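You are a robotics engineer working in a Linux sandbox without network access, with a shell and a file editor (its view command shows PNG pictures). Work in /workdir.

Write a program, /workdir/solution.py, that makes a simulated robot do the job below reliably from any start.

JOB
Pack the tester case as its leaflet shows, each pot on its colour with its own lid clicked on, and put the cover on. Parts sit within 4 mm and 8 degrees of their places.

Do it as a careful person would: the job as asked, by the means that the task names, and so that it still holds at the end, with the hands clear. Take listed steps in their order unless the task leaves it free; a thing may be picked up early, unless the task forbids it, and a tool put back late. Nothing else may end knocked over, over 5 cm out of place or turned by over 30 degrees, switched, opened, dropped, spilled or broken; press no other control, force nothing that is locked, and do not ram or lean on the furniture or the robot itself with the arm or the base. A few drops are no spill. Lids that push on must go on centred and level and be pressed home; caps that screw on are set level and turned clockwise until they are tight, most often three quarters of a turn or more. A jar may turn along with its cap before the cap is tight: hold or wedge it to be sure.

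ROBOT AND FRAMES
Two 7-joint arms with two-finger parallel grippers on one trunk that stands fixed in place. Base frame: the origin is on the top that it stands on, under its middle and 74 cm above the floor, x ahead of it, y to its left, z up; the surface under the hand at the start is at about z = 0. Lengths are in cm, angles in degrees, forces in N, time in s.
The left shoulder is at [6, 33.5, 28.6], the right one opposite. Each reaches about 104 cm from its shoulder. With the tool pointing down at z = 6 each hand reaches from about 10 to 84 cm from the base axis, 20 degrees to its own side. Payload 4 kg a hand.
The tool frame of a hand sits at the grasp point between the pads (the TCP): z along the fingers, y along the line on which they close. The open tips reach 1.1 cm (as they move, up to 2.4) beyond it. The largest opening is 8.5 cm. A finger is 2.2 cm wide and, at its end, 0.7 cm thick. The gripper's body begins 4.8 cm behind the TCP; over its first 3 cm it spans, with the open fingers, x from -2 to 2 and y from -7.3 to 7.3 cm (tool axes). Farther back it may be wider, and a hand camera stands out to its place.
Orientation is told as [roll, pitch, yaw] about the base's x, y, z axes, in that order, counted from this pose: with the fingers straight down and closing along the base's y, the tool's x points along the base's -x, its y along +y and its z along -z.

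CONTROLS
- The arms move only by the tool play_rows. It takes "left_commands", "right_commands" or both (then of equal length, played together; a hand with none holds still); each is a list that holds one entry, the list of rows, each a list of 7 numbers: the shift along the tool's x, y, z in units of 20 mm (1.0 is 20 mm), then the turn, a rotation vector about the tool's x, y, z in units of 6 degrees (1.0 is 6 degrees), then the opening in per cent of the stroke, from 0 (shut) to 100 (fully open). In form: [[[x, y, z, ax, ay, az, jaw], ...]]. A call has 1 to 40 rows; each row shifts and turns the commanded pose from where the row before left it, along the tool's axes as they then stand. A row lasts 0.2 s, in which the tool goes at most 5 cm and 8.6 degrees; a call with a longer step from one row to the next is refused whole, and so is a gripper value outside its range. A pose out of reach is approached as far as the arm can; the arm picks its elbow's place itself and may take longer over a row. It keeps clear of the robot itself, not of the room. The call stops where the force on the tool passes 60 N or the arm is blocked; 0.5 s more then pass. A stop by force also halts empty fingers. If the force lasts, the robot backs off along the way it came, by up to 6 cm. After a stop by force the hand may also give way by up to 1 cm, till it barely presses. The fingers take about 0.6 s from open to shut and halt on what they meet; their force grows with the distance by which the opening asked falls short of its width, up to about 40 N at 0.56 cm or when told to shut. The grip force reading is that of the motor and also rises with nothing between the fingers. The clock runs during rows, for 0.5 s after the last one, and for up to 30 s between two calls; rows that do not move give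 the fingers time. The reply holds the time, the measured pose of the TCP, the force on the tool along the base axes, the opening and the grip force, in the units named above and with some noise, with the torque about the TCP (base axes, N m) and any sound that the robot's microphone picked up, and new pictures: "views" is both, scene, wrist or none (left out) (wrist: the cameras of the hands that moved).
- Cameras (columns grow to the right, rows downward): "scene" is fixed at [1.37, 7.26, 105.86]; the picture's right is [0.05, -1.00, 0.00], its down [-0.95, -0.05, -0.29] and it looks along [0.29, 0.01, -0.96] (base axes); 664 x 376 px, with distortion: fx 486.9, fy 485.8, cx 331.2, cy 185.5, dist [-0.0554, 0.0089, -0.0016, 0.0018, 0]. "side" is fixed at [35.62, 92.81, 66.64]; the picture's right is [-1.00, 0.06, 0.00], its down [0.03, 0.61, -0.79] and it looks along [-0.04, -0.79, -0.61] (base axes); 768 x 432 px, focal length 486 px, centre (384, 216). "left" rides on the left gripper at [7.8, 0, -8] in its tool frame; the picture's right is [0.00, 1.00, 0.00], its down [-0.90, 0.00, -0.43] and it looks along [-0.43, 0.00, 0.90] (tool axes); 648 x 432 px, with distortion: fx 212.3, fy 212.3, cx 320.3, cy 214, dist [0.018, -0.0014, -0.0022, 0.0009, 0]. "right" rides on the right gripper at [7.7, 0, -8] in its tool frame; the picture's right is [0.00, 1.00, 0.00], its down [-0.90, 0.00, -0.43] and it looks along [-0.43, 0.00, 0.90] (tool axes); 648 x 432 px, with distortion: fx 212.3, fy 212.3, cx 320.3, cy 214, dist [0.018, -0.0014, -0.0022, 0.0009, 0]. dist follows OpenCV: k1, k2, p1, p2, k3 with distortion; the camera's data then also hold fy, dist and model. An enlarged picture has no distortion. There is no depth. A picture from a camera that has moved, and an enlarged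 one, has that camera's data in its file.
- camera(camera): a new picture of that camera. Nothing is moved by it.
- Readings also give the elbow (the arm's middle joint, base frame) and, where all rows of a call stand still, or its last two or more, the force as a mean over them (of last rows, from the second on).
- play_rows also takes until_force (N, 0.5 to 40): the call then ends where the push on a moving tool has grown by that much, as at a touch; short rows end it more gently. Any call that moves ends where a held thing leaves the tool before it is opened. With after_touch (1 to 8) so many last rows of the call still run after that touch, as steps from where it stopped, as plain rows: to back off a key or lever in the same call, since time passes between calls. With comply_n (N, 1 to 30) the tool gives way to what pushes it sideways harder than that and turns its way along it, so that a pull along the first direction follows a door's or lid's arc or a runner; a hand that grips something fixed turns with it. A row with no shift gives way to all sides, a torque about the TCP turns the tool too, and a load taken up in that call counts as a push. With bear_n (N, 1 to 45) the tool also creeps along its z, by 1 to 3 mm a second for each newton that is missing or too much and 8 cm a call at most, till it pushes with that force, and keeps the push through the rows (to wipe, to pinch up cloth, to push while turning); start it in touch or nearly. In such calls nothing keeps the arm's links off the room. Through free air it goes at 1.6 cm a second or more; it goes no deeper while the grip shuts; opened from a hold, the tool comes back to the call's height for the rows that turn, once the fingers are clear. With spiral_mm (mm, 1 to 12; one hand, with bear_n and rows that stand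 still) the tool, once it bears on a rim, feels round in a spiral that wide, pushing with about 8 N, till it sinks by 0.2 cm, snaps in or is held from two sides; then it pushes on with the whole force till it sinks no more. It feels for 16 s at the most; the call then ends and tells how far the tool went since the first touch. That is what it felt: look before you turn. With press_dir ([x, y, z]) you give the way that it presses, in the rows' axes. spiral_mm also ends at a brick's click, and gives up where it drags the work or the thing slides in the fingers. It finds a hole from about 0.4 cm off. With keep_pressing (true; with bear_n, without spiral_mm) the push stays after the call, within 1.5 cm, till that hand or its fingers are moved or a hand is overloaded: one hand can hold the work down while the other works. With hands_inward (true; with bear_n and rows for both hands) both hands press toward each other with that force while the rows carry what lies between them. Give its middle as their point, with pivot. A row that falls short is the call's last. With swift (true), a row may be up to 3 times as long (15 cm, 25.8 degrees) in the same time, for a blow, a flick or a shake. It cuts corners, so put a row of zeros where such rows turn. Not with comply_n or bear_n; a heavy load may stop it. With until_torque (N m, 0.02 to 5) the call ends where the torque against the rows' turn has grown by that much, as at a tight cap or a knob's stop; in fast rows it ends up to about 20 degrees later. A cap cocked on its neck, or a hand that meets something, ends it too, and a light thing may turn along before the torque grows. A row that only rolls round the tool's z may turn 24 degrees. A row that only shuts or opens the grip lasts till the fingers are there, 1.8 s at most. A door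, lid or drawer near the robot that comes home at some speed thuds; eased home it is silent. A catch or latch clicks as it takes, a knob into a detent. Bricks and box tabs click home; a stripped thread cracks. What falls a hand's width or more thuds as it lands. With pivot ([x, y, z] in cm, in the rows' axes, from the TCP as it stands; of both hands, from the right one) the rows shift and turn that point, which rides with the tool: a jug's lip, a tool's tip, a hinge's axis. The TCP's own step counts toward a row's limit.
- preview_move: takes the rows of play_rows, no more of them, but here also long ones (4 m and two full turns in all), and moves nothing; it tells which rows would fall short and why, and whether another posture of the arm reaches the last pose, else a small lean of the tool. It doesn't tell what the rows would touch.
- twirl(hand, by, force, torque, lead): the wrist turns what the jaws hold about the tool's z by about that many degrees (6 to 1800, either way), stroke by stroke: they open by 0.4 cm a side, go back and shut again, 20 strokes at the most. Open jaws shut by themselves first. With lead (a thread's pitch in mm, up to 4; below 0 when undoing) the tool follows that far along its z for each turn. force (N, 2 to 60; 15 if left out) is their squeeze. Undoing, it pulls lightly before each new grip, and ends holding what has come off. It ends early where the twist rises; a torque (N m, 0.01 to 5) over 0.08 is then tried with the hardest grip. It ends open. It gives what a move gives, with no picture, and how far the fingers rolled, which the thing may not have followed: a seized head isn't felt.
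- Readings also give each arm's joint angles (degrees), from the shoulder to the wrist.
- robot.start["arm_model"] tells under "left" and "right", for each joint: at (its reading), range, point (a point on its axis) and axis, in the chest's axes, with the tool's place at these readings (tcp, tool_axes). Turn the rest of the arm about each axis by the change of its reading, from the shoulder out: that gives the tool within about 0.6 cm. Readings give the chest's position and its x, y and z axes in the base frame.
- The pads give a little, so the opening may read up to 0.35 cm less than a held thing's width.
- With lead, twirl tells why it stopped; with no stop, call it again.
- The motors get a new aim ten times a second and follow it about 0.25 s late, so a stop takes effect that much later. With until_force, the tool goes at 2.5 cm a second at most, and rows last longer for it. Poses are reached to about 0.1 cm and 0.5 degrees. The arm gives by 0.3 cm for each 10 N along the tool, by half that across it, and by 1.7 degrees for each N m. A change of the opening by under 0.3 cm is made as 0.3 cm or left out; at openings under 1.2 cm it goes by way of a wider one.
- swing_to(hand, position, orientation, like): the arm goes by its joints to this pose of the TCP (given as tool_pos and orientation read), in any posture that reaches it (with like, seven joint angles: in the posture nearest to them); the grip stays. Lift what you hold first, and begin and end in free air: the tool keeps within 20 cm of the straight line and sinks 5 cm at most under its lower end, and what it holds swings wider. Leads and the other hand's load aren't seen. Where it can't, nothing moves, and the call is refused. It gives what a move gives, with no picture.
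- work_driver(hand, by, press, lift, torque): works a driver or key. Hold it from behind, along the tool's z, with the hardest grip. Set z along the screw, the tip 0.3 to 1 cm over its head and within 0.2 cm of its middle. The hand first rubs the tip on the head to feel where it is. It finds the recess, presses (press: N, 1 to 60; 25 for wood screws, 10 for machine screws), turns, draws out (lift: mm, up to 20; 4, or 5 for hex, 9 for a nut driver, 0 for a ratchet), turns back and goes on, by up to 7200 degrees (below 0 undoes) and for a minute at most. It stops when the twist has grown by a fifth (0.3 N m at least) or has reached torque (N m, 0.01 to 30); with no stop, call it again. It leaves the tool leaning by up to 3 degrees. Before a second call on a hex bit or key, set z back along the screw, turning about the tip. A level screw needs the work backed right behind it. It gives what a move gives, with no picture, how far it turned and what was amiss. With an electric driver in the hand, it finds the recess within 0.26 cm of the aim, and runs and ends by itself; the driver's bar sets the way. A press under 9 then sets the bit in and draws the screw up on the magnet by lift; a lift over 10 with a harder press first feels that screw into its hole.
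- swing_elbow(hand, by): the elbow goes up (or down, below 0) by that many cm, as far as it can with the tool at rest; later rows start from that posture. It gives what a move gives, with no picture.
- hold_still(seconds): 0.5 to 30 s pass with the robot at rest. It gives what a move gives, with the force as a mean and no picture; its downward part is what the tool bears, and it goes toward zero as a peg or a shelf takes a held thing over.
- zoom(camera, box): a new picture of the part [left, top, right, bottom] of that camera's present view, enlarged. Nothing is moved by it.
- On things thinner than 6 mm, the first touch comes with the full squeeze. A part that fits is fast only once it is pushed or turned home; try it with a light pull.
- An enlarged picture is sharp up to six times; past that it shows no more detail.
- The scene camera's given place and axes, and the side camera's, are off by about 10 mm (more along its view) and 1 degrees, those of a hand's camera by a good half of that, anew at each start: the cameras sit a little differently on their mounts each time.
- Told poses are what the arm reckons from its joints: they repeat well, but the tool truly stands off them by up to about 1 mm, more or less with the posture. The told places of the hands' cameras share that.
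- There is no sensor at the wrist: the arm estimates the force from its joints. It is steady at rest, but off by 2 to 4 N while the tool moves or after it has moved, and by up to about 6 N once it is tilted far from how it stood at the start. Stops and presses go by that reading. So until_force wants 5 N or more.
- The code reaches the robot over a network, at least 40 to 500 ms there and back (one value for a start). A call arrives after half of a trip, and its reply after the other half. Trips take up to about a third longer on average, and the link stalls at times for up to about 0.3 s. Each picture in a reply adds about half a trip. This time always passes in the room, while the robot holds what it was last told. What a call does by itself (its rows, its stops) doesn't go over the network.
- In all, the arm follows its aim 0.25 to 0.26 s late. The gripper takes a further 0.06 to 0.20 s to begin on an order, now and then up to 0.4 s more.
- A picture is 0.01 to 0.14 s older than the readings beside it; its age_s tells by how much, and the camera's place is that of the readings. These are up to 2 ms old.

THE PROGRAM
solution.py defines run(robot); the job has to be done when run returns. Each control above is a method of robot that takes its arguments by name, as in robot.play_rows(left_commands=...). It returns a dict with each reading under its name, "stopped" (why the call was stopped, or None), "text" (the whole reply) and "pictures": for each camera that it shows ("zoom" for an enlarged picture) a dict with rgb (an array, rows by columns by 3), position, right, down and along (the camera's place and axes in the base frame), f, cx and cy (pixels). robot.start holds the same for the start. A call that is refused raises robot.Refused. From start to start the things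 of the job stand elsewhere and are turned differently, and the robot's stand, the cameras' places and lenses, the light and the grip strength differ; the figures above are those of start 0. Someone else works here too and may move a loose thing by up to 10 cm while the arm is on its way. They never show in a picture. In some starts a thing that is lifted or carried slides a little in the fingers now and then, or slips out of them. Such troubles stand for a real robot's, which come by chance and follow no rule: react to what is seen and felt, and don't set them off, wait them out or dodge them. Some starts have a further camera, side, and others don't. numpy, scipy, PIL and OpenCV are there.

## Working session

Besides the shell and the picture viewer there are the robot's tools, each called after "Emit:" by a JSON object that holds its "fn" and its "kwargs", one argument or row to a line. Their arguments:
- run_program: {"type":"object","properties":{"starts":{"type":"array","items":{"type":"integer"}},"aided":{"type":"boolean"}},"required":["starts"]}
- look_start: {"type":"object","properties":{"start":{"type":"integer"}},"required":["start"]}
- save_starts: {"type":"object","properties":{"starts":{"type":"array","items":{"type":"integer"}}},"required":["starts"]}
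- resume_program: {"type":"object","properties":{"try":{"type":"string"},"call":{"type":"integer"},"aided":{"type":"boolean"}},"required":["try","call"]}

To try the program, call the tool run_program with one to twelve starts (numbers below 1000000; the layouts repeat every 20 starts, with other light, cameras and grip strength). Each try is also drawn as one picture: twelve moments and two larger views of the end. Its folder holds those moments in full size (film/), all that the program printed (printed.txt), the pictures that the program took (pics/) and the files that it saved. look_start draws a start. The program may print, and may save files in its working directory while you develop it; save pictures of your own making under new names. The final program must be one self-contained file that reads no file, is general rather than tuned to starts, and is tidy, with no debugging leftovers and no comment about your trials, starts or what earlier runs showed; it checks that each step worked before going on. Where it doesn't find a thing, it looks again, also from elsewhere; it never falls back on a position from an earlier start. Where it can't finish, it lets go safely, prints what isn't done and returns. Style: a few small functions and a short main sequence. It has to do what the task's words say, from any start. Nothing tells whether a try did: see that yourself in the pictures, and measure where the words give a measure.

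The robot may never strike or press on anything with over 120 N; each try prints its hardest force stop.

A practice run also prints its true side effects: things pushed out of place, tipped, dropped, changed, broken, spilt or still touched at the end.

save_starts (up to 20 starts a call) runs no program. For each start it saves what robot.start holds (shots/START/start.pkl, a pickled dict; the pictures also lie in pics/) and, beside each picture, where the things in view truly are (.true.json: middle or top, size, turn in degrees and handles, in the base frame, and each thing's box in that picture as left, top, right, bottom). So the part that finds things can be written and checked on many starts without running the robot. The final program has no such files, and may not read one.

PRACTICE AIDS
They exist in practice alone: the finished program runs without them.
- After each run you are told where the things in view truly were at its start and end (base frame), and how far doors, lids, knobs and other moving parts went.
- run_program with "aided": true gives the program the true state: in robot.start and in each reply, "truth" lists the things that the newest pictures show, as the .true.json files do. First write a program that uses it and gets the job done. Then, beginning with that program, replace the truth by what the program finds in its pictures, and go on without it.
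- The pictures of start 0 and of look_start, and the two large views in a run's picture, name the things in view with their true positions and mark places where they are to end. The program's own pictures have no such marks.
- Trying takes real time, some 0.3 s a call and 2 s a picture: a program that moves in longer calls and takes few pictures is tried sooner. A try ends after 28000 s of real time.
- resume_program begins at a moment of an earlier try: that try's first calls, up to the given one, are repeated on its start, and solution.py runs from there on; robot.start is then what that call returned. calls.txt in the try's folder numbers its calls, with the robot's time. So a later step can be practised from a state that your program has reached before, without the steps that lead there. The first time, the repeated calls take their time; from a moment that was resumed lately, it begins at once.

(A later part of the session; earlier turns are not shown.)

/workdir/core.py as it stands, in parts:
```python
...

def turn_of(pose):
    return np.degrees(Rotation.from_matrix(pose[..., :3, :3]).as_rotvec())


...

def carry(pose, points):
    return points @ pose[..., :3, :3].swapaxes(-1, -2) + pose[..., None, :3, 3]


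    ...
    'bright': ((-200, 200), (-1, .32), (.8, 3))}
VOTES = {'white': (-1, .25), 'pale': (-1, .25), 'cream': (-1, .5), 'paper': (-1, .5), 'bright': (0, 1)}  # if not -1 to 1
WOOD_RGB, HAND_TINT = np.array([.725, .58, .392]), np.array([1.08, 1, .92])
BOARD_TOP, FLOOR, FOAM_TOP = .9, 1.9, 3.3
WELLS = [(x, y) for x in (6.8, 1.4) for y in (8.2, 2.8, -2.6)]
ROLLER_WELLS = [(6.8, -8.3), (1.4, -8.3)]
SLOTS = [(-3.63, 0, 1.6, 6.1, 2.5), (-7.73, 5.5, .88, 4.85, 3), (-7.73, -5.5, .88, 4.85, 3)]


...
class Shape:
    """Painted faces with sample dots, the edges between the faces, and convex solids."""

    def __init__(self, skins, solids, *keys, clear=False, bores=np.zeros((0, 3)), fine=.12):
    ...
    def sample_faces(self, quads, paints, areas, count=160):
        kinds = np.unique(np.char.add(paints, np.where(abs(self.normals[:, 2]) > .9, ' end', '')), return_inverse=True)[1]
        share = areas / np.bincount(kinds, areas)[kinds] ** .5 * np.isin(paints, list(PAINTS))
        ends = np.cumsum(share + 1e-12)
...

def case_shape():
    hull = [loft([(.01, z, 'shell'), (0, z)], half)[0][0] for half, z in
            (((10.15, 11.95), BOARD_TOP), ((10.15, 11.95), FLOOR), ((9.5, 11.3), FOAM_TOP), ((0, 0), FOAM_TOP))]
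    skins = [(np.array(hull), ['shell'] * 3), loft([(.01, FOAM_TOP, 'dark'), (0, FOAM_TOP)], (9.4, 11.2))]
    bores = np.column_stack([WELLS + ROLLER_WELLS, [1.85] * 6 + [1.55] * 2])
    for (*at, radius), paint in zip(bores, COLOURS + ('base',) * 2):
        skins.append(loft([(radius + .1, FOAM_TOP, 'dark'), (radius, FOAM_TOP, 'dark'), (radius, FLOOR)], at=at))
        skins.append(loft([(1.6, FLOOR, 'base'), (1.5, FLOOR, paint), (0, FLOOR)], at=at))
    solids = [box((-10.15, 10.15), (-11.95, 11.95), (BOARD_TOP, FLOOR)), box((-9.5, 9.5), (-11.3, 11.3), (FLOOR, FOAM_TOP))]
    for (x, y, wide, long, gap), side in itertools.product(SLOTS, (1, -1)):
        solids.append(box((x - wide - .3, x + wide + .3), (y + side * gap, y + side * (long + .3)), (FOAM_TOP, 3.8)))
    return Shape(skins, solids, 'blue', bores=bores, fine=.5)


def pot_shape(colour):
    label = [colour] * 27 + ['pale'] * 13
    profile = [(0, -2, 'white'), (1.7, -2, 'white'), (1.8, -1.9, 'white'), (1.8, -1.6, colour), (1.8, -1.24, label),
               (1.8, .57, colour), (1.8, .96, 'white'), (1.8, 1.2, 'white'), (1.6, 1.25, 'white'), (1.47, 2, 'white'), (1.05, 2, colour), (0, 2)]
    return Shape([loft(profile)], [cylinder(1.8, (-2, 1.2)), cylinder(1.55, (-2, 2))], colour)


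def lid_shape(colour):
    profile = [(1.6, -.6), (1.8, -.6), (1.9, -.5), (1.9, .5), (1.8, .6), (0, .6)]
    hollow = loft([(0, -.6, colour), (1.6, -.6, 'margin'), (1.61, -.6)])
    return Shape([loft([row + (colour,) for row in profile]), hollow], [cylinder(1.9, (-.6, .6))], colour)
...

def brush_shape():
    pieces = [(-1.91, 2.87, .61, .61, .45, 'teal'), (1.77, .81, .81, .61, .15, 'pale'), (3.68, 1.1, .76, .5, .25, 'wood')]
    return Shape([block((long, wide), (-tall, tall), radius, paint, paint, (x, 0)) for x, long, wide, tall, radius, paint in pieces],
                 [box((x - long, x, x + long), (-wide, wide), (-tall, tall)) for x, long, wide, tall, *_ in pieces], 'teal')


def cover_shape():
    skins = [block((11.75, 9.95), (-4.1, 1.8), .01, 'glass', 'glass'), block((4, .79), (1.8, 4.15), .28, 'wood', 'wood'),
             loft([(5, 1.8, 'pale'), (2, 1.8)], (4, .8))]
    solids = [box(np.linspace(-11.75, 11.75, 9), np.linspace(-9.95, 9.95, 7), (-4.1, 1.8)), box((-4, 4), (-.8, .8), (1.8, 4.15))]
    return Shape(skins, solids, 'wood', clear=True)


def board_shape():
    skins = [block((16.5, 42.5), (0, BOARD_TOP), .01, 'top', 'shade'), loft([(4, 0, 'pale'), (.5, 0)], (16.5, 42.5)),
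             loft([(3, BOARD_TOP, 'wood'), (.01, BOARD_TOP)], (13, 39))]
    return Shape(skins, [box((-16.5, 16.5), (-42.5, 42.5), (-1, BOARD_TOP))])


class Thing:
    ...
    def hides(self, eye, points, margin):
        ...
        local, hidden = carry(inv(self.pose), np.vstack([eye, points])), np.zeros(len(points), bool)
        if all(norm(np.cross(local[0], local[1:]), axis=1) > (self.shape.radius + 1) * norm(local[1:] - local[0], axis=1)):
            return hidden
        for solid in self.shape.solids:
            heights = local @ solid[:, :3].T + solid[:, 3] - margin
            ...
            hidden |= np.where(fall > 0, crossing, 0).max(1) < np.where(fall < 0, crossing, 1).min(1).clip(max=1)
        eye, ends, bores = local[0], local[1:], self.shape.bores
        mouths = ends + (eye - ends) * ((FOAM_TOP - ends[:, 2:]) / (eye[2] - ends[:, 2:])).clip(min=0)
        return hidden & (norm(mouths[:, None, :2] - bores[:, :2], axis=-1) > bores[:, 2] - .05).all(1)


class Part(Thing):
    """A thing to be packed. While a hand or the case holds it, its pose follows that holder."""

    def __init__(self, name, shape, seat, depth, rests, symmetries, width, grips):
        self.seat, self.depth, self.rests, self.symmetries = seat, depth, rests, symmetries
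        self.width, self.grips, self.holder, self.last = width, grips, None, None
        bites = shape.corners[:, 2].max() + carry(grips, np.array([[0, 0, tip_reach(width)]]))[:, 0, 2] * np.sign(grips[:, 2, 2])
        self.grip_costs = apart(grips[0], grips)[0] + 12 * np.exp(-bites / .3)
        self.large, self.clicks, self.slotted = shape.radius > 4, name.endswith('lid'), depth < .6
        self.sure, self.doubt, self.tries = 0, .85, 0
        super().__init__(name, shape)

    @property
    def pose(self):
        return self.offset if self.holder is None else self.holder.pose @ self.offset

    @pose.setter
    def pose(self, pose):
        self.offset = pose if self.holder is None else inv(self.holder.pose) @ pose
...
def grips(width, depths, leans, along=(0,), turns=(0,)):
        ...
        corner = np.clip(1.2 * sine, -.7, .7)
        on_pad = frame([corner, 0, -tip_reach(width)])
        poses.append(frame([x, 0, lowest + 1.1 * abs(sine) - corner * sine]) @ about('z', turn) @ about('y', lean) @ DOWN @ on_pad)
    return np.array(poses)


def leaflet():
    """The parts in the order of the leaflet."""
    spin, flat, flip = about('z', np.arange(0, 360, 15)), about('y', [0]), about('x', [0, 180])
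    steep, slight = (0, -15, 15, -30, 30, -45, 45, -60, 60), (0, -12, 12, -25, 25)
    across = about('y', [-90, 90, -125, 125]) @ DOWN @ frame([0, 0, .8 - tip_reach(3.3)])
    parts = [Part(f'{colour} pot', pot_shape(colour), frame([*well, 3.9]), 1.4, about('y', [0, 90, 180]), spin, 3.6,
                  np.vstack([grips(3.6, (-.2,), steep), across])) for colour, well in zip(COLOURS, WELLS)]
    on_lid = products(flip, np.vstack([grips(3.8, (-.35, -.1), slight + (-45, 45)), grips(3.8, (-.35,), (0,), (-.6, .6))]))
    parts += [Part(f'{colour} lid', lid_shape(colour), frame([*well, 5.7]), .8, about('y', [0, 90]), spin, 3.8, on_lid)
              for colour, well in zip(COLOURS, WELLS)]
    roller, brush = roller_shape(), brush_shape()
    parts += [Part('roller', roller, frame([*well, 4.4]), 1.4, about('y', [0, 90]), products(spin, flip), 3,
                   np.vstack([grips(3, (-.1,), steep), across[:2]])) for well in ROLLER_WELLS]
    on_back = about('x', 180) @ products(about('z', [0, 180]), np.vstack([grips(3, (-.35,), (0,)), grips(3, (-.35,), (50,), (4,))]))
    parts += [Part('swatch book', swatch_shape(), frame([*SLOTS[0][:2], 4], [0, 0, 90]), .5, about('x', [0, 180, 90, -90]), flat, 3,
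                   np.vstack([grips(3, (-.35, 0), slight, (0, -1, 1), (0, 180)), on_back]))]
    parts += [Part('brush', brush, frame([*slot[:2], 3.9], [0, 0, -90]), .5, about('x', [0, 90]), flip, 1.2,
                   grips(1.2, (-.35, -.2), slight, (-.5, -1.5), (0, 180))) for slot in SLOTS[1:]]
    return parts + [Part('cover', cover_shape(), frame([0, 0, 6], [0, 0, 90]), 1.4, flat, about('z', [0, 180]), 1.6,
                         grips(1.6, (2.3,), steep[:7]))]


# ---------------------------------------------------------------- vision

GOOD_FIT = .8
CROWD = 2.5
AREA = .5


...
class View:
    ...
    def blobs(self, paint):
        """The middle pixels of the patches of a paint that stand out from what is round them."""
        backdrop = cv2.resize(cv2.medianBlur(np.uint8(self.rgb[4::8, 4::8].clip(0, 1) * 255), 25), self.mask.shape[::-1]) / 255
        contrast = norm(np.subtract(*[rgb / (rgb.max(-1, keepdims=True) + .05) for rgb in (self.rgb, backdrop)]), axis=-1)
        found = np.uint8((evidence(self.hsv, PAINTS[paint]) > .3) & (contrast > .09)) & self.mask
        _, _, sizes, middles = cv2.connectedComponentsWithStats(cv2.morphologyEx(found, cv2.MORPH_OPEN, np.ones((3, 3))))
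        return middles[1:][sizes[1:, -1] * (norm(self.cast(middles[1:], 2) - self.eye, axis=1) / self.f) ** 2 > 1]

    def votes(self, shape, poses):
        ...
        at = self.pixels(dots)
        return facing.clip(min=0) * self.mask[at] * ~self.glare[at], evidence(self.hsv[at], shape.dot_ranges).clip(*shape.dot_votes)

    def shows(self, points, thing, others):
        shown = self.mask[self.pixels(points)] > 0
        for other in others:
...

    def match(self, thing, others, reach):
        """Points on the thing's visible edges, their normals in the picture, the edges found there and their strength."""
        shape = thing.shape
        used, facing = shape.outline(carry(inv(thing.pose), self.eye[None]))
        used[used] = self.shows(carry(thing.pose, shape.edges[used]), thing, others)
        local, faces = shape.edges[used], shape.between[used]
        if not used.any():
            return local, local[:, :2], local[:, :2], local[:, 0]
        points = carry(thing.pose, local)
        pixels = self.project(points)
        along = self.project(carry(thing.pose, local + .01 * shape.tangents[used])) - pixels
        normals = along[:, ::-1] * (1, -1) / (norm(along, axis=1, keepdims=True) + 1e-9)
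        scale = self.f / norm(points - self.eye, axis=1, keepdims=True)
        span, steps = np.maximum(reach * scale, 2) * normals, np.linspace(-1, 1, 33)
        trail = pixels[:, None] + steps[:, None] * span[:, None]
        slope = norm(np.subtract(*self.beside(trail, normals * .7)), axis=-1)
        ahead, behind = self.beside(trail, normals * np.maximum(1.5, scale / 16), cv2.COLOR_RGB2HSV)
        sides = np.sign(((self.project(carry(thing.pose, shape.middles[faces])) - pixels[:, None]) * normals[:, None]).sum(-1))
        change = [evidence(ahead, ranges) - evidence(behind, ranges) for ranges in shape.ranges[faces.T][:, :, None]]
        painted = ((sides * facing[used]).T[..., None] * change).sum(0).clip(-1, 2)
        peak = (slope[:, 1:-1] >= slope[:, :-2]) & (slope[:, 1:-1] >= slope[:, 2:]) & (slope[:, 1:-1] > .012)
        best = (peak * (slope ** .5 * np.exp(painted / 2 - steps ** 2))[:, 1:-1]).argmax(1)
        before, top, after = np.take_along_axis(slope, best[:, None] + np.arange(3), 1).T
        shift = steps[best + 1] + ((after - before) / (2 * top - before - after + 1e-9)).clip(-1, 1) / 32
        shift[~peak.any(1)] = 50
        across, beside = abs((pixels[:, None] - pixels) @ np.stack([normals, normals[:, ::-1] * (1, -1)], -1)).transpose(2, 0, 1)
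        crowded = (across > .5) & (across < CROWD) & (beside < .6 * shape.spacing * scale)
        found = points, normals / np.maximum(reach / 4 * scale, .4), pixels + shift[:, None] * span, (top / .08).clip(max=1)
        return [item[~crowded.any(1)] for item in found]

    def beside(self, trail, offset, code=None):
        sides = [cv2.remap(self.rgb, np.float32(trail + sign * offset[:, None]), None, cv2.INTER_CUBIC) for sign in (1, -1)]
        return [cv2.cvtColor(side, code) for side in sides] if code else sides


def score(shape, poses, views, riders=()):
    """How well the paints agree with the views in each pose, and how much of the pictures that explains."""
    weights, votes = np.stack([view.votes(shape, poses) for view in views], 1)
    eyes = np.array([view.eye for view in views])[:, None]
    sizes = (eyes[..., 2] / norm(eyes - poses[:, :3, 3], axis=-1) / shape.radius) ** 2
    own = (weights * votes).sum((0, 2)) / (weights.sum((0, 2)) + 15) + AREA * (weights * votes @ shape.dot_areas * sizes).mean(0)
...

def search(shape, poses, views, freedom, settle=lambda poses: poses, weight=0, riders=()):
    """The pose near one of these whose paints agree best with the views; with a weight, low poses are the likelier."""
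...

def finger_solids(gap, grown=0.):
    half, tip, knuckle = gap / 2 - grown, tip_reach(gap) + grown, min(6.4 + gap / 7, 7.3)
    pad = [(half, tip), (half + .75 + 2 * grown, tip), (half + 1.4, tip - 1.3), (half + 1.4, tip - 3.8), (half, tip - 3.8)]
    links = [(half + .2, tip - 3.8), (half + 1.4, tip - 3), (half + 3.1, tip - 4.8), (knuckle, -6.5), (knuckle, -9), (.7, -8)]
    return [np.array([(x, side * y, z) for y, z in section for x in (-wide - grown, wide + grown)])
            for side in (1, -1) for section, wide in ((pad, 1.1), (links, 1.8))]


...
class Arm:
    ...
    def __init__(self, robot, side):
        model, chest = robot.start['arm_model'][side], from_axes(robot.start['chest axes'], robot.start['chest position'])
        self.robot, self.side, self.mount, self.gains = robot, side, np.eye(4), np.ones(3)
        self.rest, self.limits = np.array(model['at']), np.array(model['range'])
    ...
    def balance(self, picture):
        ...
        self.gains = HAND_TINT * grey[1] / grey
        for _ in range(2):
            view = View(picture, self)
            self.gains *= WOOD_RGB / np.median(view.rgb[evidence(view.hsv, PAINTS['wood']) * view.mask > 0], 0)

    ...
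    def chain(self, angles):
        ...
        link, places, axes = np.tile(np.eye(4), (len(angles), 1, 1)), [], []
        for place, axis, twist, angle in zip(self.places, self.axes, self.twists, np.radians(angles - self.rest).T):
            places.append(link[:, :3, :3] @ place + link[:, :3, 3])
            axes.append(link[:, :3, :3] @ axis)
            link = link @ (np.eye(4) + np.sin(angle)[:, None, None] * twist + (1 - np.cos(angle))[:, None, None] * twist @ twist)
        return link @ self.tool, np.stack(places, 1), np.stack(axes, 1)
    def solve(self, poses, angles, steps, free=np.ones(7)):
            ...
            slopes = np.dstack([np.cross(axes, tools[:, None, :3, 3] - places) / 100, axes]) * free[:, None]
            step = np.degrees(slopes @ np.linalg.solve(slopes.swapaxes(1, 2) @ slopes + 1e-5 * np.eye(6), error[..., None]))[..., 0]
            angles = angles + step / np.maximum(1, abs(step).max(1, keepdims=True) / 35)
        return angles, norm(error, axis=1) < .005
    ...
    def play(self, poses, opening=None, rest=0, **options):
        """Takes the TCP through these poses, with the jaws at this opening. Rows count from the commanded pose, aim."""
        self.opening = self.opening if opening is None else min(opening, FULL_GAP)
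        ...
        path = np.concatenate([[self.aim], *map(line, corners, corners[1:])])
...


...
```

```bash
cd /workdir && python - <<'E'
from ed import *
# ---- geometry
sub(A,'''def turn_of(pose):
''','''def turn_of(pose):
    """The rotation vector of a pose."""
''')
sub(A,'''def carry(pose, points):
''','''def carry(pose, points):
    """Where points lie that are given in the axes of the pose."""
''')
# ---- models
sub(M,"""VOTES = {'white': (-1, .25), 'pale': (-1, .25), 'cream': (-1, .5), 'paper': (-1, .5), 'bright': (0, 1)}  # if not -1 to 1
""","""VOTES = {  # common paints count for less than the usual -1 to 1
    'white': (-1, .25), 'pale': (-1, .25), 'cream': (-1, .5), 'paper': (-1, .5), 'bright': (0, 1)}
""")
sub(M,"""BOARD_TOP, FLOOR, FOAM_TOP = .9, 1.9, 3.3
WELLS = [(x, y) for x in (6.8, 1.4) for y in (8.2, 2.8, -2.6)]
ROLLER_WELLS = [(6.8, -8.3), (1.4, -8.3)]
SLOTS = [(-3.63, 0, 1.6, 6.1, 2.5), (-7.73, 5.5, .88, 4.85, 3), (-7.73, -5.5, .88, 4.85, 3)]
""","""BOARD_TOP, WELL_FLOOR, FOAM_TOP = .9, 1.9, 3.3

# The inside of the case in its own axes. A slot has x, y, half width, half length and half the gap in its rails.
WELLS = [(x, y) for x in (6.8, 1.4) for y in (8.2, 2.8, -2.6)]
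ROLLER_WELLS = [(6.8, -8.3), (1.4, -8.3)]
SLOTS = [(-3.63, 0, 1.6, 6.1, 2.5), (-7.73, 5.5, .88, 4.85, 3), (-7.73, -5.5, .88, 4.85, 3)]
""")
import re
for f in (M,F):
    s=open(f).read(); open(f,'w').write(re.sub(r'\bFLOOR\b','WELL_FLOOR',s))
sub(M,"""        kinds = np.unique(np.char.add(paints, np.where(abs(self.normals[:, 2]) > .9, ' end', '')), return_inverse=True)[1]
""","""        labels = np.char.add(paints, np.where(abs(self.normals[:, 2]) > .9, ' end', ''))
        kinds = np.unique(labels, return_inverse=True)[1]
""")
cut(M,"def case_shape():","def lid_shape(",'''def case_shape():
    levels = ((10.15, 11.95), BOARD_TOP), ((10.15, 11.95), WELL_FLOOR), ((9.5, 11.3), FOAM_TOP), ((0, 0), FOAM_TOP)
    hull = np.array([loft([(.01, z, 'shell'), (0, z)], half)[0][0] for half, z in levels])
    skins = [(hull, ['shell'] * 3), loft([(.01, FOAM_TOP, 'dark'), (0, FOAM_TOP)], (9.4, 11.2))]
    bores = np.column_stack([WELLS + ROLLER_WELLS, [1.85] * 6 + [1.55] * 2])
    for (*at, radius), paint in zip(bores, COLOURS + ('base',) * 2):
        skins.append(loft([(radius + .1, FOAM_TOP, 'dark'), (radius, FOAM_TOP, 'dark'), (radius, WELL_FLOOR)], at=at))
        skins.append(loft([(1.6, WELL_FLOOR, 'base'), (1.5, WELL_FLOOR, paint), (0, WELL_FLOOR)], at=at))
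    solids = [box((-10.15, 10.15), (-11.95, 11.95), (BOARD_TOP, WELL_FLOOR)),
              box((-9.5, 9.5), (-11.3, 11.3), (WELL_FLOOR, FOAM_TOP))]
    for (x, y, wide, long, gap), side in itertools.product(SLOTS, (1, -1)):
        solids.append(box((x - wide - .3, x + wide + .3), (y + side * gap, y + side * (long + .3)), (FOAM_TOP, 3.8)))
    return Shape(skins, solids, 'blue', bores=bores, fine=.5)


def pot_shape(colour):
    label = [colour] * 27 + ['pale'] * 13
    profile = [(0, -2, 'white'), (1.7, -2, 'white'), (1.8, -1.9, 'white'), (1.8, -1.6, colour), (1.8, -1.24, label),
               (1.8, .57, colour), (1.8, .96, 'white'), (1.8, 1.2, 'white'), (1.6, 1.25, 'white'), (1.47, 2, 'white'),
               (1.05, 2, colour), (0, 2)]
    return Shape([loft(profile)], [cylinder(1.8, (-2, 1.2)), cylinder(1.55, (-2, 2))], colour)


''')
cut(M,"def brush_shape():","def board_shape(",'''def brush_shape():
    skins, solids = [], []
    for x, long, wide, tall, radius, paint in (
            (-1.91, 2.87, .61, .61, .45, 'teal'), (1.77, .81, .81, .61, .15, 'pale'), (3.68, 1.1, .76, .5, .25, 'wood')):
        skins.append(block((long, wide), (-tall, tall), radius, paint, paint, (x, 0)))
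        solids.append(box((x - long, x, x + long), (-wide, wide), (-tall, tall)))
    return Shape(skins, solids, 'teal')


def cover_shape():
    skins = [block((11.75, 9.95), (-4.1, 1.8), .01, 'glass', 'glass'),
             block((4, .79), (1.8, 4.15), .28, 'wood', 'wood'), loft([(5, 1.8, 'pale'), (2, 1.8)], (4, .8))]
    solids = [box(np.linspace(-11.75, 11.75, 9), np.linspace(-9.95, 9.95, 7), (-4.1, 1.8)),
              box((-4, 4), (-.8, .8), (1.8, 4.15))]
    return Shape(skins, solids, 'wood', clear=True)


''')
sub(M,'''    """Painted faces with sample dots, the edges between the faces, and convex solids."""
''','''    """Painted faces with sample dots, the edges between the faces, and convex solids. It is sought by its key paints."""
''')
sub(M,"""        if all(norm(np.cross(local[0], local[1:]), axis=1) > (self.shape.radius + 1) * norm(local[1:] - local[0], axis=1)):
            return hidden
""","""        eye, ends, bores = local[0], local[1:], self.shape.bores
        if all(norm(np.cross(eye, ends), axis=1) > (self.shape.radius + 1) * norm(ends - eye, axis=1)):
            return hidden
""")
sub(M,"""        eye, ends, bores = local[0], local[1:], self.shape.bores
        mouths""","""        mouths""")
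cut(M,"class Part(Thing):","    @property\n    def pose",'''class Part(Thing):
    """A thing to be packed. While a hand or the case holds it, its pose follows that holder.

    seat: its pose in the case; depth: how far it sinks in there; rests: the ways it can lie; symmetries: turns that
    leave it alike; width and grips: the opening and the tool poses with which it can be held.
    """

    def __init__(self, name, shape, seat, depth, rests, symmetries, width, grips):
        self.seat, self.depth, self.rests, self.symmetries = seat, depth, rests, symmetries
        self.width, self.grips, self.holder, self.last = width, grips, None, None
        tips = carry(grips, np.array([[0, 0, tip_reach(width)]]))[:, 0]
        bites = shape.corners[:, 2].max() + tips[:, 2] * np.sign(grips[:, 2, 2])
        self.grip_costs = apart(grips[0], grips)[0] + 12 * np.exp(-bites / .3)
        self.large, self.clicks, self.slotted = shape.radius > 4, name.endswith('lid'), depth < .6
        self.sure, self.doubt, self.tries = 0, .85, 0
        super().__init__(name, shape)

''')
sub(M,"""        on_pad = frame([corner, 0, -tip_reach(width)])
        poses.append(frame([x, 0, lowest + 1.1 * abs(sine) - corner * sine]) @ about('z', turn) @ about('y', lean) @ DOWN @ on_pad)
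""","""        on_part, on_pad = frame([x, 0, lowest + 1.1 * abs(sine) - corner * sine]), frame([corner, 0, -tip_reach(width)])
        poses.append(on_part @ about('z', turn) @ about('y', lean) @ DOWN @ on_pad)
""")
s=open(M).read(); i=s.index("def leaflet():")
open(M,'w').write(s[:i]+'''def leaflet():
    """The parts in the order of the leaflet."""
    spin, flat = about('z', np.arange(0, 360, 15)), about('y', [0])
    flip, reverse = about('x', [0, 180]), about('z', [0, 180])
    steep, slight = (0, -15, 15, -30, 30, -45, 45, -60, 60), (0, -12, 12, -25, 25)
    across = about('y', [-90, 90, -125, 125]) @ DOWN @ frame([0, 0, .8 - tip_reach(3.3)])
    on_lid = np.vstack([grips(3.8, (-.35, -.1), slight + (-45, 45)), grips(3.8, (-.35,), (0,), (-.6, .6))])
    on_back = flip[1] @ products(reverse, np.vstack([grips(3, (-.35,), (0,)), grips(3, (-.35,), (50,), (4,))]))
    pots = [Part(f'{colour} pot', pot_shape(colour), frame([*well, 3.9]), 1.4, about('y', [0, 90, 180]), spin, 3.6,
                 np.vstack([grips(3.6, (-.2,), steep), across])) for colour, well in zip(COLOURS, WELLS)]
    lids = [Part(f'{colour} lid', lid_shape(colour), frame([*well, 5.7]), .8, about('y', [0, 90]), spin, 3.8,
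                 products(flip, on_lid)) for colour, well in zip(COLOURS, WELLS)]
    roller, brush = roller_shape(), brush_shape()
    rollers = [Part('roller', roller, frame([*well, 4.4]), 1.4, about('y', [0, 90]), products(spin, flip), 3,
                    np.vstack([grips(3, (-.1,), steep), across[:2]])) for well in ROLLER_WELLS]
    book = Part('swatch book', swatch_shape(), frame([*SLOTS[0][:2], 4], [0, 0, 90]), .5, about('x', [0, 180, 90, -90]),
                flat, 3, np.vstack([grips(3, (-.35, 0), slight, (0, -1, 1), (0, 180)), on_back]))
    brushes = [Part('brush', brush, frame([*slot[:2], 3.9], [0, 0, -90]), .5, about('x', [0, 90]), flip, 1.2,
                    grips(1.2, (-.35, -.2), slight, (-.5, -1.5), (0, 180))) for slot in SLOTS[1:]]
    cover = Part('cover', cover_shape(), frame([0, 0, 6], [0, 0, 90]), 1.4, flat, reverse, 1.6,
                 grips(1.6, (2.3,), steep[:7]))
    return [*pots, *lids, *rollers, book, *brushes, cover]
''')
# ---- vision
sub(V,"""GOOD_FIT = .8
CROWD = 2.5
AREA = .5
""","""GOOD_FIT = .8  # the share of a model's edges that the picture's edges meet
EDGE_SPACING = 2.5  # pixels; edges that run closer together cannot be told apart
""")
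sub(V,"""        backdrop = cv2.resize(cv2.medianBlur(np.uint8(self.rgb[4::8, 4::8].clip(0, 1) * 255), 25), self.mask.shape[::-1]) / 255
        contrast = norm(np.subtract(*[rgb / (rgb.max(-1, keepdims=True) + .05) for rgb in (self.rgb, backdrop)]), axis=-1)
        found = np.uint8((evidence(self.hsv, PAINTS[paint]) > .3) & (contrast > .09)) & self.mask
        _, _, sizes, middles = cv2.connectedComponentsWithStats(cv2.morphologyEx(found, cv2.MORPH_OPEN, np.ones((3, 3))))
""","""        coarse = cv2.medianBlur(np.uint8(self.rgb[4::8, 4::8].clip(0, 1) * 255), 25)
        backdrop = cv2.resize(coarse, self.mask.shape[::-1]) / 255
        contrast = np.subtract(*[rgb / (rgb.max(-1, keepdims=True) + .05) for rgb in (self.rgb, backdrop)])
        found = np.uint8((evidence(self.hsv, PAINTS[paint]) > .3) & (norm(contrast, axis=-1) > .09)) & self.mask
        found = cv2.morphologyEx(found, cv2.MORPH_OPEN, np.ones((3, 3)))
        _, _, sizes, middles = cv2.connectedComponentsWithStats(found)
""")
sub(V,"""        return facing.clip(min=0) * self.mask[at] * ~self.glare[at], evidence(self.hsv[at], shape.dot_ranges).clip(*shape.dot_votes)

    def shows(self, points, thing, others):
""","""        weights = facing.clip(min=0) * self.mask[at] * ~self.glare[at]
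        return weights, evidence(self.hsv[at], shape.dot_ranges).clip(*shape.dot_votes)

    def shows(self, points, thing, others):
        \"\"\"Which points of the thing are in the picture and not hidden.\"\"\"
""")
cut(V,"    def match(self, thing, others, reach):","def search(",'''    def match(self, thing, others, reach):
        """Points on the thing's visible edges, their normals in the picture, the edges found and their strength."""
        shape = thing.shape
        used, facing = shape.outline(carry(inv(thing.pose), self.eye[None]))
        used[used] = self.shows(carry(thing.pose, shape.edges[used]), thing, others)
        local, faces = shape.edges[used], shape.between[used]
        if not used.any():
            return local, local[:, :2], local[:, :2], local[:, 0]
        points = carry(thing.pose, local)
        pixels = self.project(points)
        along = self.project(carry(thing.pose, local + .01 * shape.tangents[used])) - pixels
        normals = along[:, ::-1] * (1, -1) / (norm(along, axis=1, keepdims=True) + 1e-9)
        scale = self.f / norm(points - self.eye, axis=1, keepdims=True)
        inward = self.project(carry(thing.pose, shape.middles[faces])) - pixels[:, None]
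        sides = np.sign((inward * normals[:, None]).sum(-1)) * facing[used]
        found, strength = self.nearest_edges(pixels, normals, scale, reach, shape.ranges[faces.T], sides.T)
        axes = np.stack([normals, normals[:, ::-1] * (1, -1)], -1)
        across, beside = abs((pixels[:, None] - pixels) @ axes).transpose(2, 0, 1)
        crowded = ((across > .5) & (across < EDGE_SPACING) & (beside < .6 * shape.spacing * scale)).any(1)
        return [item[~crowded] for item in (points, normals / np.maximum(reach / 4 * scale, .4), found, strength)]

    def nearest_edges(self, pixels, normals, scale, reach, paints, sides):
        """The likeliest edge on the normal through each pixel, given the paints on its sides; and its strength."""
        span, steps = np.maximum(reach * scale, 2) * normals, np.linspace(-1, 1, 33)
        trail = pixels[:, None] + steps[:, None] * span[:, None]
        slope = norm(np.subtract(*self.beside(trail, normals * .7)), axis=-1)
        ahead, behind = self.beside(trail, normals * np.maximum(1.5, scale / 16), cv2.COLOR_RGB2HSV)
        change = [evidence(ahead, ranges) - evidence(behind, ranges) for ranges in paints[:, :, None]]
        painted = (sides[..., None] * change).sum(0).clip(-1, 2)
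        peak = (slope[:, 1:-1] >= slope[:, :-2]) & (slope[:, 1:-1] >= slope[:, 2:]) & (slope[:, 1:-1] > .012)
        best = (peak * (slope ** .5 * np.exp(painted / 2 - steps ** 2))[:, 1:-1]).argmax(1)
        before, top, after = np.take_along_axis(slope, best[:, None] + np.arange(3), 1).T
        shift = steps[best + 1] + ((after - before) / (2 * top - before - after + 1e-9)).clip(-1, 1) / 32
        shift[~peak.any(1)] = 50
        return pixels + shift[:, None] * span, (top / .08).clip(max=1)

    def beside(self, trail, offset, code=None):
        """The colours on both sides of rows of pixels."""
        places = [np.float32(trail + sign * offset[:, None]) for sign in (1, -1)]
        sides = [cv2.remap(self.rgb, at, None, cv2.INTER_CUBIC) for at in places]
        return [cv2.cvtColor(side, code) for side in sides] if code else sides


def score(shape, poses, views, riders=()):
    """How well the paints agree with the views in each pose, and how much of the pictures that explains."""
    weights, votes = np.stack([view.votes(shape, poses) for view in views], 1)
    eyes = np.array([view.eye for view in views])[:, None]
    sizes = (eyes[..., 2] / norm(eyes - poses[:, :3, 3], axis=-1) / shape.radius) ** 2
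    agreed = (weights * votes).sum((0, 2)) / (weights.sum((0, 2)) + 15)
    explained = (weights * votes @ shape.dot_areas * sizes).mean(0)
    carried = sum(score(rider.shape, poses @ rider.offset, views).clip(min=0) for rider in riders)
    return agreed + explained / 2 + carried


''')
# ---- arm
sub(D,"""def finger_solids(gap, grown=0.):
    half,""","""def finger_solids(gap, grown=0.):
    \"\"\"The corners of the pads and of the links behind them at this opening.\"\"\"
    half,""")
sub(D,"""    pad = [(half, tip), (half + .75 + 2 * grown, tip), (half + 1.4, tip - 1.3), (half + 1.4, tip - 3.8), (half, tip - 3.8)]
    links = [(half + .2, tip - 3.8), (half + 1.4, tip - 3), (half + 3.1, tip - 4.8), (knuckle, -6.5), (knuckle, -9), (.7, -8)]
""","""    pad = [(half, tip), (half + .75 + 2 * grown, tip), (half + 1.4, tip - 1.3), (half + 1.4, tip - 3.8),
           (half, tip - 3.8)]
    links = [(half + .2, tip - 3.8), (half + 1.4, tip - 3), (half + 3.1, tip - 4.8), (knuckle, -6.5), (knuckle, -9),
             (.7, -8)]
""")
sub(D,"""        model, chest = robot.start['arm_model'][side], from_axes(robot.start['chest axes'], robot.start['chest position'])
""","""        model = robot.start['arm_model'][side]
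        chest = from_axes(robot.start['chest axes'], robot.start['chest position'])
""")
sub(D,"""        for place, axis, twist, angle in zip(self.places, self.axes, self.twists, np.radians(angles - self.rest).T):
""","""        turns = np.radians(angles - self.rest).T[..., None, None]
        for place, axis, twist, turn in zip(self.places, self.axes, self.twists, turns):
""")
sub(D,"np.sin(angle)[:, None, None] * twist + (1 - np.cos(angle))[:, None, None] * twist @ twist)","np.sin(turn) * twist + (1 - np.cos(turn)) * twist @ twist)")
sub(D,"""            step = np.degrees(slopes @ np.linalg.solve(slopes.swapaxes(1, 2) @ slopes + 1e-5 * np.eye(6), error[..., None]))[..., 0]
""","""            damped = slopes.swapaxes(1, 2) @ slopes + 1e-5 * np.eye(6)
            step = np.degrees(slopes @ np.linalg.solve(damped, error[..., None]))[..., 0]
""")
sub(D,'''"""Takes the TCP through these poses, with the jaws at this opening. Rows count from the commanded pose, aim."""''','''"""Takes the TCP through these poses with the jaws at this opening. Rows count from the commanded pose, aim."""''')
sub(D,"""        steps = inv(path[:-1]) @ path[1:]
        rows = np.column_stack([steps[:, :3, 3] / 2, turn_of(steps) / 6, np.full(len(steps), 100 * self.opening / FULL_GAP)])
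        for first in range(0, len(rows), 40):
            self.read(self.robot.play_rows(**{self.side + '_commands': [rows[first:first + 40].tolist()]}, **options))
""","""        steps, jaw = inv(path[:-1]) @ path[1:], 100 * self.opening / FULL_GAP
        rows = np.column_stack([steps[:, :3, 3] / 2, turn_of(steps) / 6, np.full(len(steps), jaw)])
        for first in range(0, len(rows), 40):
            self.read(self.robot.play_rows(**{self.side + '_commands': [rows[first:first + 40].tolist()]}, **options))
""")
sub(D,'''"""Goes by the joints to this posture, in stages if the robot refuses the whole way. Tells whether it got there."""''','''"""Goes by the joints to this posture, in stages if the whole way is refused. Tells whether it got there."""''')
# ---- bench
sub(E,"""PARKING = {'left': (2, 50, 30), 'right': (8, -44, 30)}


def fixture(*solids):
""","""PARKING = {'left': (2, 50, 30), 'right': (8, -44, 30)}  # from the middle of the board


def fixture(*solids):
    \"\"\"The shape of an obstacle that is never looked for.\"\"\"
""")
sub(E,"""        self.fixed += [Thing('base', fixture(cylinder(4.8, (0, 22)), cylinder(7, (22, 34))), frame(arm.places[0] * (1, 1, 0)))
                       for arm in self.arms]
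""","""        for arm in self.arms:
            column = fixture(cylinder(4.8, (0, 22)), cylinder(7, (22, 34)))
            self.fixed.append(Thing('base', column, frame(arm.places[0] * (1, 1, 0))))
""")
sub(E,"""        spacing = norm(spheres[:, :, None] - other.spheres(other.parked[None]), axis=-1) - LINK_RADII - LINK_RADII[:, None]
""","""        spacing = norm(spheres[:, :, None] - other.spheres(other.parked[None]), axis=-1) - LINK_RADII
""")
sub(E,"""                                spacing.min(2) - 3]).min(1)""","""                                spacing.min(2) - LINK_RADII - 3]).min(1)""")
sub(E,"""        return np.vstack([self.slack(arm, angles), self.clearance(tools, load) - 1, carry(tools, load)[..., 2].min(1) - floor + 1])
""","""        heights = carry(tools, load)[..., 2].min(1)
        return np.vstack([self.slack(arm, angles), self.clearance(tools, load) - 1, heights - floor + 1])
""")
sub(E,"""            stops = path[-1] + np.outer(np.linspace(.6, 0, 24), rest[-1] - path[-1]) + RANDOM.normal(0, min(4 + step / 2, 12), (24, 7))
""","""            scatter = RANDOM.normal(0, min(4 + step / 2, 12), (24, 7))
            stops = path[-1] + np.outer(np.linspace(.6, 0, 24), rest[-1] - path[-1]) + scatter
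""")
sub(E,"""    def shortened(self, arm, stops, *load):
""","""    def shortened(self, arm, stops, *load):
        \"\"\"The postures without those that a free swing can skip.\"\"\"
""")
sub(E,"""        tops = [arm.solve(frame(np.outer((lifts + extra).clip(min=0), (0, 0, 1))) @ tools, ends, 5) for extra in (0, 3.5, 8)]
""","""        tops = [arm.solve(frame(np.outer((lifts + extra).clip(min=0), (0, 0, 1))) @ tools, ends, 5)
                for extra in (0, 3.5, 8)]
""")
sub(E,'''"""Looks for the case by the colours of its wells and of what is in it. Returns how well it fits; 0 if it is not found."""''','''"""Seeks the case by the colours of its wells and contents. Returns how well it fits; 0 if it is not found."""''')
sub(E,"""        spots = np.vstack([view.cast(view.blobs('blue'), height) for view in views for height in (FOAM_TOP, 6)]) * (1, 1, 0)
""","""        spots = np.vstack([view.cast(view.blobs('blue'), z) for view in views for z in (FOAM_TOP, 6)]) * (1, 1, 0)
""")
sub(E,"""            return np.r_[np.ravel([(view.project(case.corners()[:16]) - pixels) / view.f for view, pixels in seen]) * 300, x[3:] * 3]

        misses(least_squares(misses, np.r_[case.pose[:2, 3], turn_of(case.pose)[2], np.zeros(12)], loss='soft_l1').x)
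""","""            angles = [(view.project(case.corners()[:16]) - pixels) / view.f for view, pixels in seen]
            return np.r_[np.ravel(angles) * 300, x[3:] * 3]

        guess = np.r_[case.pose[:2, 3], turn_of(case.pose)[2], np.zeros(12)]
        misses(least_squares(misses, guess, loss='soft_l1').x)
""")
sub(E,"""    def move(self, arm, path, opening=None):
""","""    def move(self, arm, path, opening=None):
        \"\"\"Moves along a path through free air.\"\"\"
""")
sub(E,"""    def park(self, arm):
""","""    def park(self, arm):
        \"\"\"Brings the hand to rest high over its own end of the board.\"\"\"
""")
# ---- finding
sub(F,"""    gaps = np.min([points[:, 2] - ground(bench, points)] + [other.distance(points) for other in bench.things() if other is not part], 0)
""","""    others = [other.distance(points) for other in bench.things() if other is not part]
    gaps = np.min([points[:, 2] - ground(bench, points), *others], 0)
""")
sub(F,"""    rim, inside = [view.hsv[view.pixels(carry(lid.pose, cylinder(radius, (.6 * side,))))][:, 2] for radius in (1.72, 1.42)]
""","""    rings = [carry(lid.pose, cylinder(radius, (.6 * side,))) for radius in (1.72, 1.42)]
    rim, inside = [view.hsv[view.pixels(ring)][:, 2] for ring in rings]
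""")
sub(F,"""        for _ in range(2):
            support = best_fit(part, views, bench.things(), freedom, max(.3 * reach, shape.radius / 20), tries=2 + 4 * shape.clear)
""","""        span = max(.3 * reach, shape.radius / 20)
        for _ in range(2):
            support = best_fit(part, views, bench.things(), freedom, span, tries=2 + 4 * shape.clear)
""")
sub(F,"""        results.append((sureness(bench, part, views, support) - max(apart(fitted, part.pose)[0] - .25, 0) / 2, support, part.pose))
""","""        sure = sureness(bench, part, views, support) - max(apart(fitted, part.pose)[0] - .25, 0) / 2
        results.append((sure, support, part.pose))
""")
sub(F,"""    gaps = [bench.room.distance(body.corners())] + [body.distance(carry(other.pose, other.shape.dots)) for other in others]
    return vacant(bench, pose[:3, 3], -.3) and np.hstack(gaps).min() > -.5
""","""    gaps = [body.distance(carry(other.pose, other.shape.dots)) for other in others]
    return vacant(bench, pose[:3, 3], -.3) and np.hstack([bench.room.distance(body.corners()), *gaps]).min() > -.5
""")
sub(F,"""    shape, spots = part.shape, []
    height""","""    shape, seat, spots = part.shape, (bench.case.pose @ part.seat)[:3, 3], []
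    height""")
sub(F,"""        pixels = pixels[norm(view.cast(pixels, WELL_FLOOR) - view.eye, axis=1) < (42 if key in ('paper', 'bright') else 99)]
        pixels = pixels[norm((view.cast(pixels, WELL_FLOOR) - (bench.case.pose @ part.seat)[:3, 3])[:, :2], axis=1) > 1.5]
""","""        places, limit = view.cast(pixels, WELL_FLOOR), 42 if key in ('paper', 'bright') else 99
        pixels = pixels[(norm(places - view.eye, axis=1) < limit) & (norm((places - seat)[:, :2], axis=1) > 1.5)]
""")
sub(F,"""    spots = [(key, *spot) for key in list(part.shape.marks)[:None if part.tries else 1] for spot in spots_of(bench, part, key, views)]
    for key, spot, sight in spots:
""","""    keys = list(part.shape.marks)[:None if part.tries else 1]
    for key, spot, sight in [(key, *spot) for key in keys for spot in spots_of(bench, part, key, views)]:
""")
sub(F,"""                scores = score(part.shape, poses, best) - (bench.room.distance(carry(poses, part.shape.corners)).min(1) < -.8)
""","""                in_wall = bench.room.distance(carry(poses, part.shape.corners)).min(1) < -.8
                scores = score(part.shape, poses, best) - in_wall
""")
sub(F,"""    margins = [(target, yaw, 30) for target in carry(bench.board.pose, box((0,), (-48, 46), (2,)))]
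    for target in near + [(target, yaw, 35) for target in stations(bench)] + [((0, y, 2), 270, 28) for y in (-17, 17)] + margins:
""","""    ahead = [(target, yaw, 35) for target in stations(bench)]
    by_robot = [((0, y, 2), 270, 28) for y in (-17, 17)]
    margins = [(target, yaw, 30) for target in carry(bench.board.pose, box((0,), (-48, 46), (2,)))]
    for target in near + ahead + by_robot + margins:
""")
sub(F,"SURE = .7\n","SURE = .7  # the least sureness at which a pose is believed\n")
# ---- handling
sub(G,"""CARRY = 7.8
TRIES = 12
""","""CARRY = 7.8  # the least height of a carried part
TRIES = 12  # for each part
""")
sub(G,"""    taking, putting = [(costs + whim * RANDOM.random(costs.shape)).reshape(2, -1, len(part.grips)) for costs in (taking, putting)]
""","""    taking, putting = [(costs + whim * RANDOM.random(costs.shape)).reshape(2, -1, len(part.grips))
                       for costs in (taking, putting)]
""")
sub(G,'''    """The arm, the tool pose for the pick, and the part's pose at the goal; None if no grip serves both ends."""
''','''    """The arm, the tool pose for the pick, and the part's pose at the goal; None if no grip serves both ends.

    A whim above 0 adds chance to the choice, so that what has failed is not simply done again.
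    """
''')
sub(G,'''"""Poses on the way from upside down to these: a round part lies on its side, a long one leans past its tipping point."""''','''"""Poses on the way from upside down to these: a round part on its side, a long one past its tipping point."""''')
sub(G,"""        turned = settled(bench, part, products(upright[room > .9], frame([[4, 0, 0], [-4, 0, 0]], [[0, 75, 0], [0, -75, 0]])))
""","""        on_end = frame([[4, 0, 0], [-4, 0, 0]], [[0, 75, 0], [0, -75, 0]])
        turned = settled(bench, part, products(upright[room > .9], on_end))
""")
sub(G,'''"""Sets of like poses for the part on near places of the board with room round them: upright, halfway over, upside down."""''','''"""Sets of like poses for the part on near, roomy places of the board: upright, halfway over, upside down."""''')
sub(G,"""    merit, spots = 2 * room + 30 * (room > 1) + 9 * (ground(bench, poses[:, :3, 3]) == BOARD_TOP) - apart(part.pose, poses)[0] / 25, []
""","""    on_board, spots = ground(bench, poses[:, :3, 3]) == BOARD_TOP, []
    merit = 2 * room + 30 * (room > 1) + 9 * on_board - apart(part.pose, poses)[0] / 25
""")
sub(G,"""    return distance < .3 + .15 * part.clicks and rise < .37 + .3 * part.clicks and angles.min() < (11 if len(angles) > 2 else 5)
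""","""    in_line = angles.min() < (11 if len(angles) > 2 else 5)
    return in_line and distance < .3 + .15 * part.clicks and rise < .37 + .3 * part.clicks
""")
sub(G,'''"""Helps a part that no grip can bring into its seat: moves it to a free spot, or what hems it in, or drags it out."""''','''"""Helps a part that no grip can seat: moves it to a free spot, or moves what hems it in, or drags it out."""''')
s=open(G).read(); open(G,'w').write(re.sub(r'\btrial\b','attempt',s))
E
sed -i 's/\bFLOOR\b/WELL_FLOOR/g' t_*.py off.py fake.py src/x_*.py; ./build.sh; awk 'length>120 {print FILENAME":"FNR": "$0}' src/[a-w]_*.py
export OMP_NUM_THREADS=1 OPENBLAS_NUM_THREADS=1; python t_same.py v > tmp/same_v_new.txt 2>&1 & python t_same.py p > tmp/same_p_new.txt 2>&1; wait; diff tmp/same_v_old.txt tmp/same_v_new.txt; diff tmp/same_p_old.txt tmp/same_p_new.txt; echo compared
```

```text
src/b_models.py:62:     """Painted faces with sample dots, the edges between the faces, and convex solids. It is sought by its key paints."""
src/b_models.py:161:             (-1.91, 2.87, .61, .61, .45, 'teal'), (1.77, .81, .81, .61, .15, 'pale'), (3.68, 1.1, .76, .5, .25, 'wood')):
src/g_handling.py:187:         log('   proud', round(proud(), 2), 'hold', P6(part.offset), np.round(part.held_fit, 2), 'case', P6(bench.case.pose), np.round(bench.case_fit, 2))
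src/g_handling.py:237:     log('   check', part.name, round(sure, 2), round(support, 2), P6(inv(bench.case.pose) @ part.pose), part.seat[:3, 3], np.round(bench.case_fit, 2))
compared
```

```bash
cd /workdir && python - <<'E'
from ed import *
sub(M,'''"""Painted faces with sample dots, the edges between the faces, and convex solids. It is sought by its key paints."""''','''"""Painted faces with sample dots, the edges between them, and convex solids. It is sought by its key paints."""''')
sub(M,'''    skins, solids = [], []
    for x, long, wide, tall, radius, paint in (
            (-1.91, 2.87, .61, .61, .45, 'teal'), (1.77, .81, .81, .61, .15, 'pale'), (3.68, 1.1, .76, .5, .25, 'wood')):
''','''    skins, solids = [], []
    for x, long, wide, tall, radius, paint in [(-1.91, 2.87, .61, .61, .45, 'teal'), (1.77, .81, .81, .61, .15, 'pale'),
                                               (3.68, 1.1, .76, .5, .25, 'wood')]:
''')
sub(E,'''        self.board, self.case = Thing('board', board_shape(), frame([36, 10, 0])), Thing('case', case_shape())
''','''        self.case = Thing('case', case_shape())
        self.board = Thing('board', board_shape(), frame([36, 10, 0]))  # only to keep the first look clear of the walls
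''')
E
cat > final.sh <<'E'
#!/bin/bash
# writes the program without the development hooks to $1 (default solution.py)
cd /workdir; out=${1:-solution.py}
cat src/[a-w]_*.py | grep -vE '^\s+log\(|TAG\[0\]|# DEBUG' | sed -E 's/ \+ JOG\(attempt, base is bench.case\)//' > $out
python -m py_compile $out && grep -nE 'log\(|P6|TAG|SKIP|JOG|DEBUG|_fit\b.*=|open\(' $out; wc -l $out
E
chmod +x final.sh; ./final.sh tmp/final.py
cat > src/x_doubt.py <<'E'


_inspect = inspect
def inspect(bench):
    _inspect(bench)
    for group in (bench.parts[6:12], bench.parts[12:17]):
        p = group[RANDOM.integers(len(group))]
        log('DOUBT', p.name); p.forget()
E
./build.sh src/x_doubt.py; cp -r src tmp/src_v10
```

```text
551:def best_fit(thing, views, others, freedom, reach, riders=(), tries=5, hint=None, enough=GOOD_FIT):
922:            best_fit(board, views, self.things(), freedom, .8, tries=12, hint=hint, enough=.75)
1006:            support = best_fit(part, views, bench.things(), freedom, span, tries=2 + 4 * shape.clear)
1325:    support = best_fit(part, views, bench.things(), slides, .35, tries=16, hint=hint, enough=.92)
1558 tmp/final.py
```

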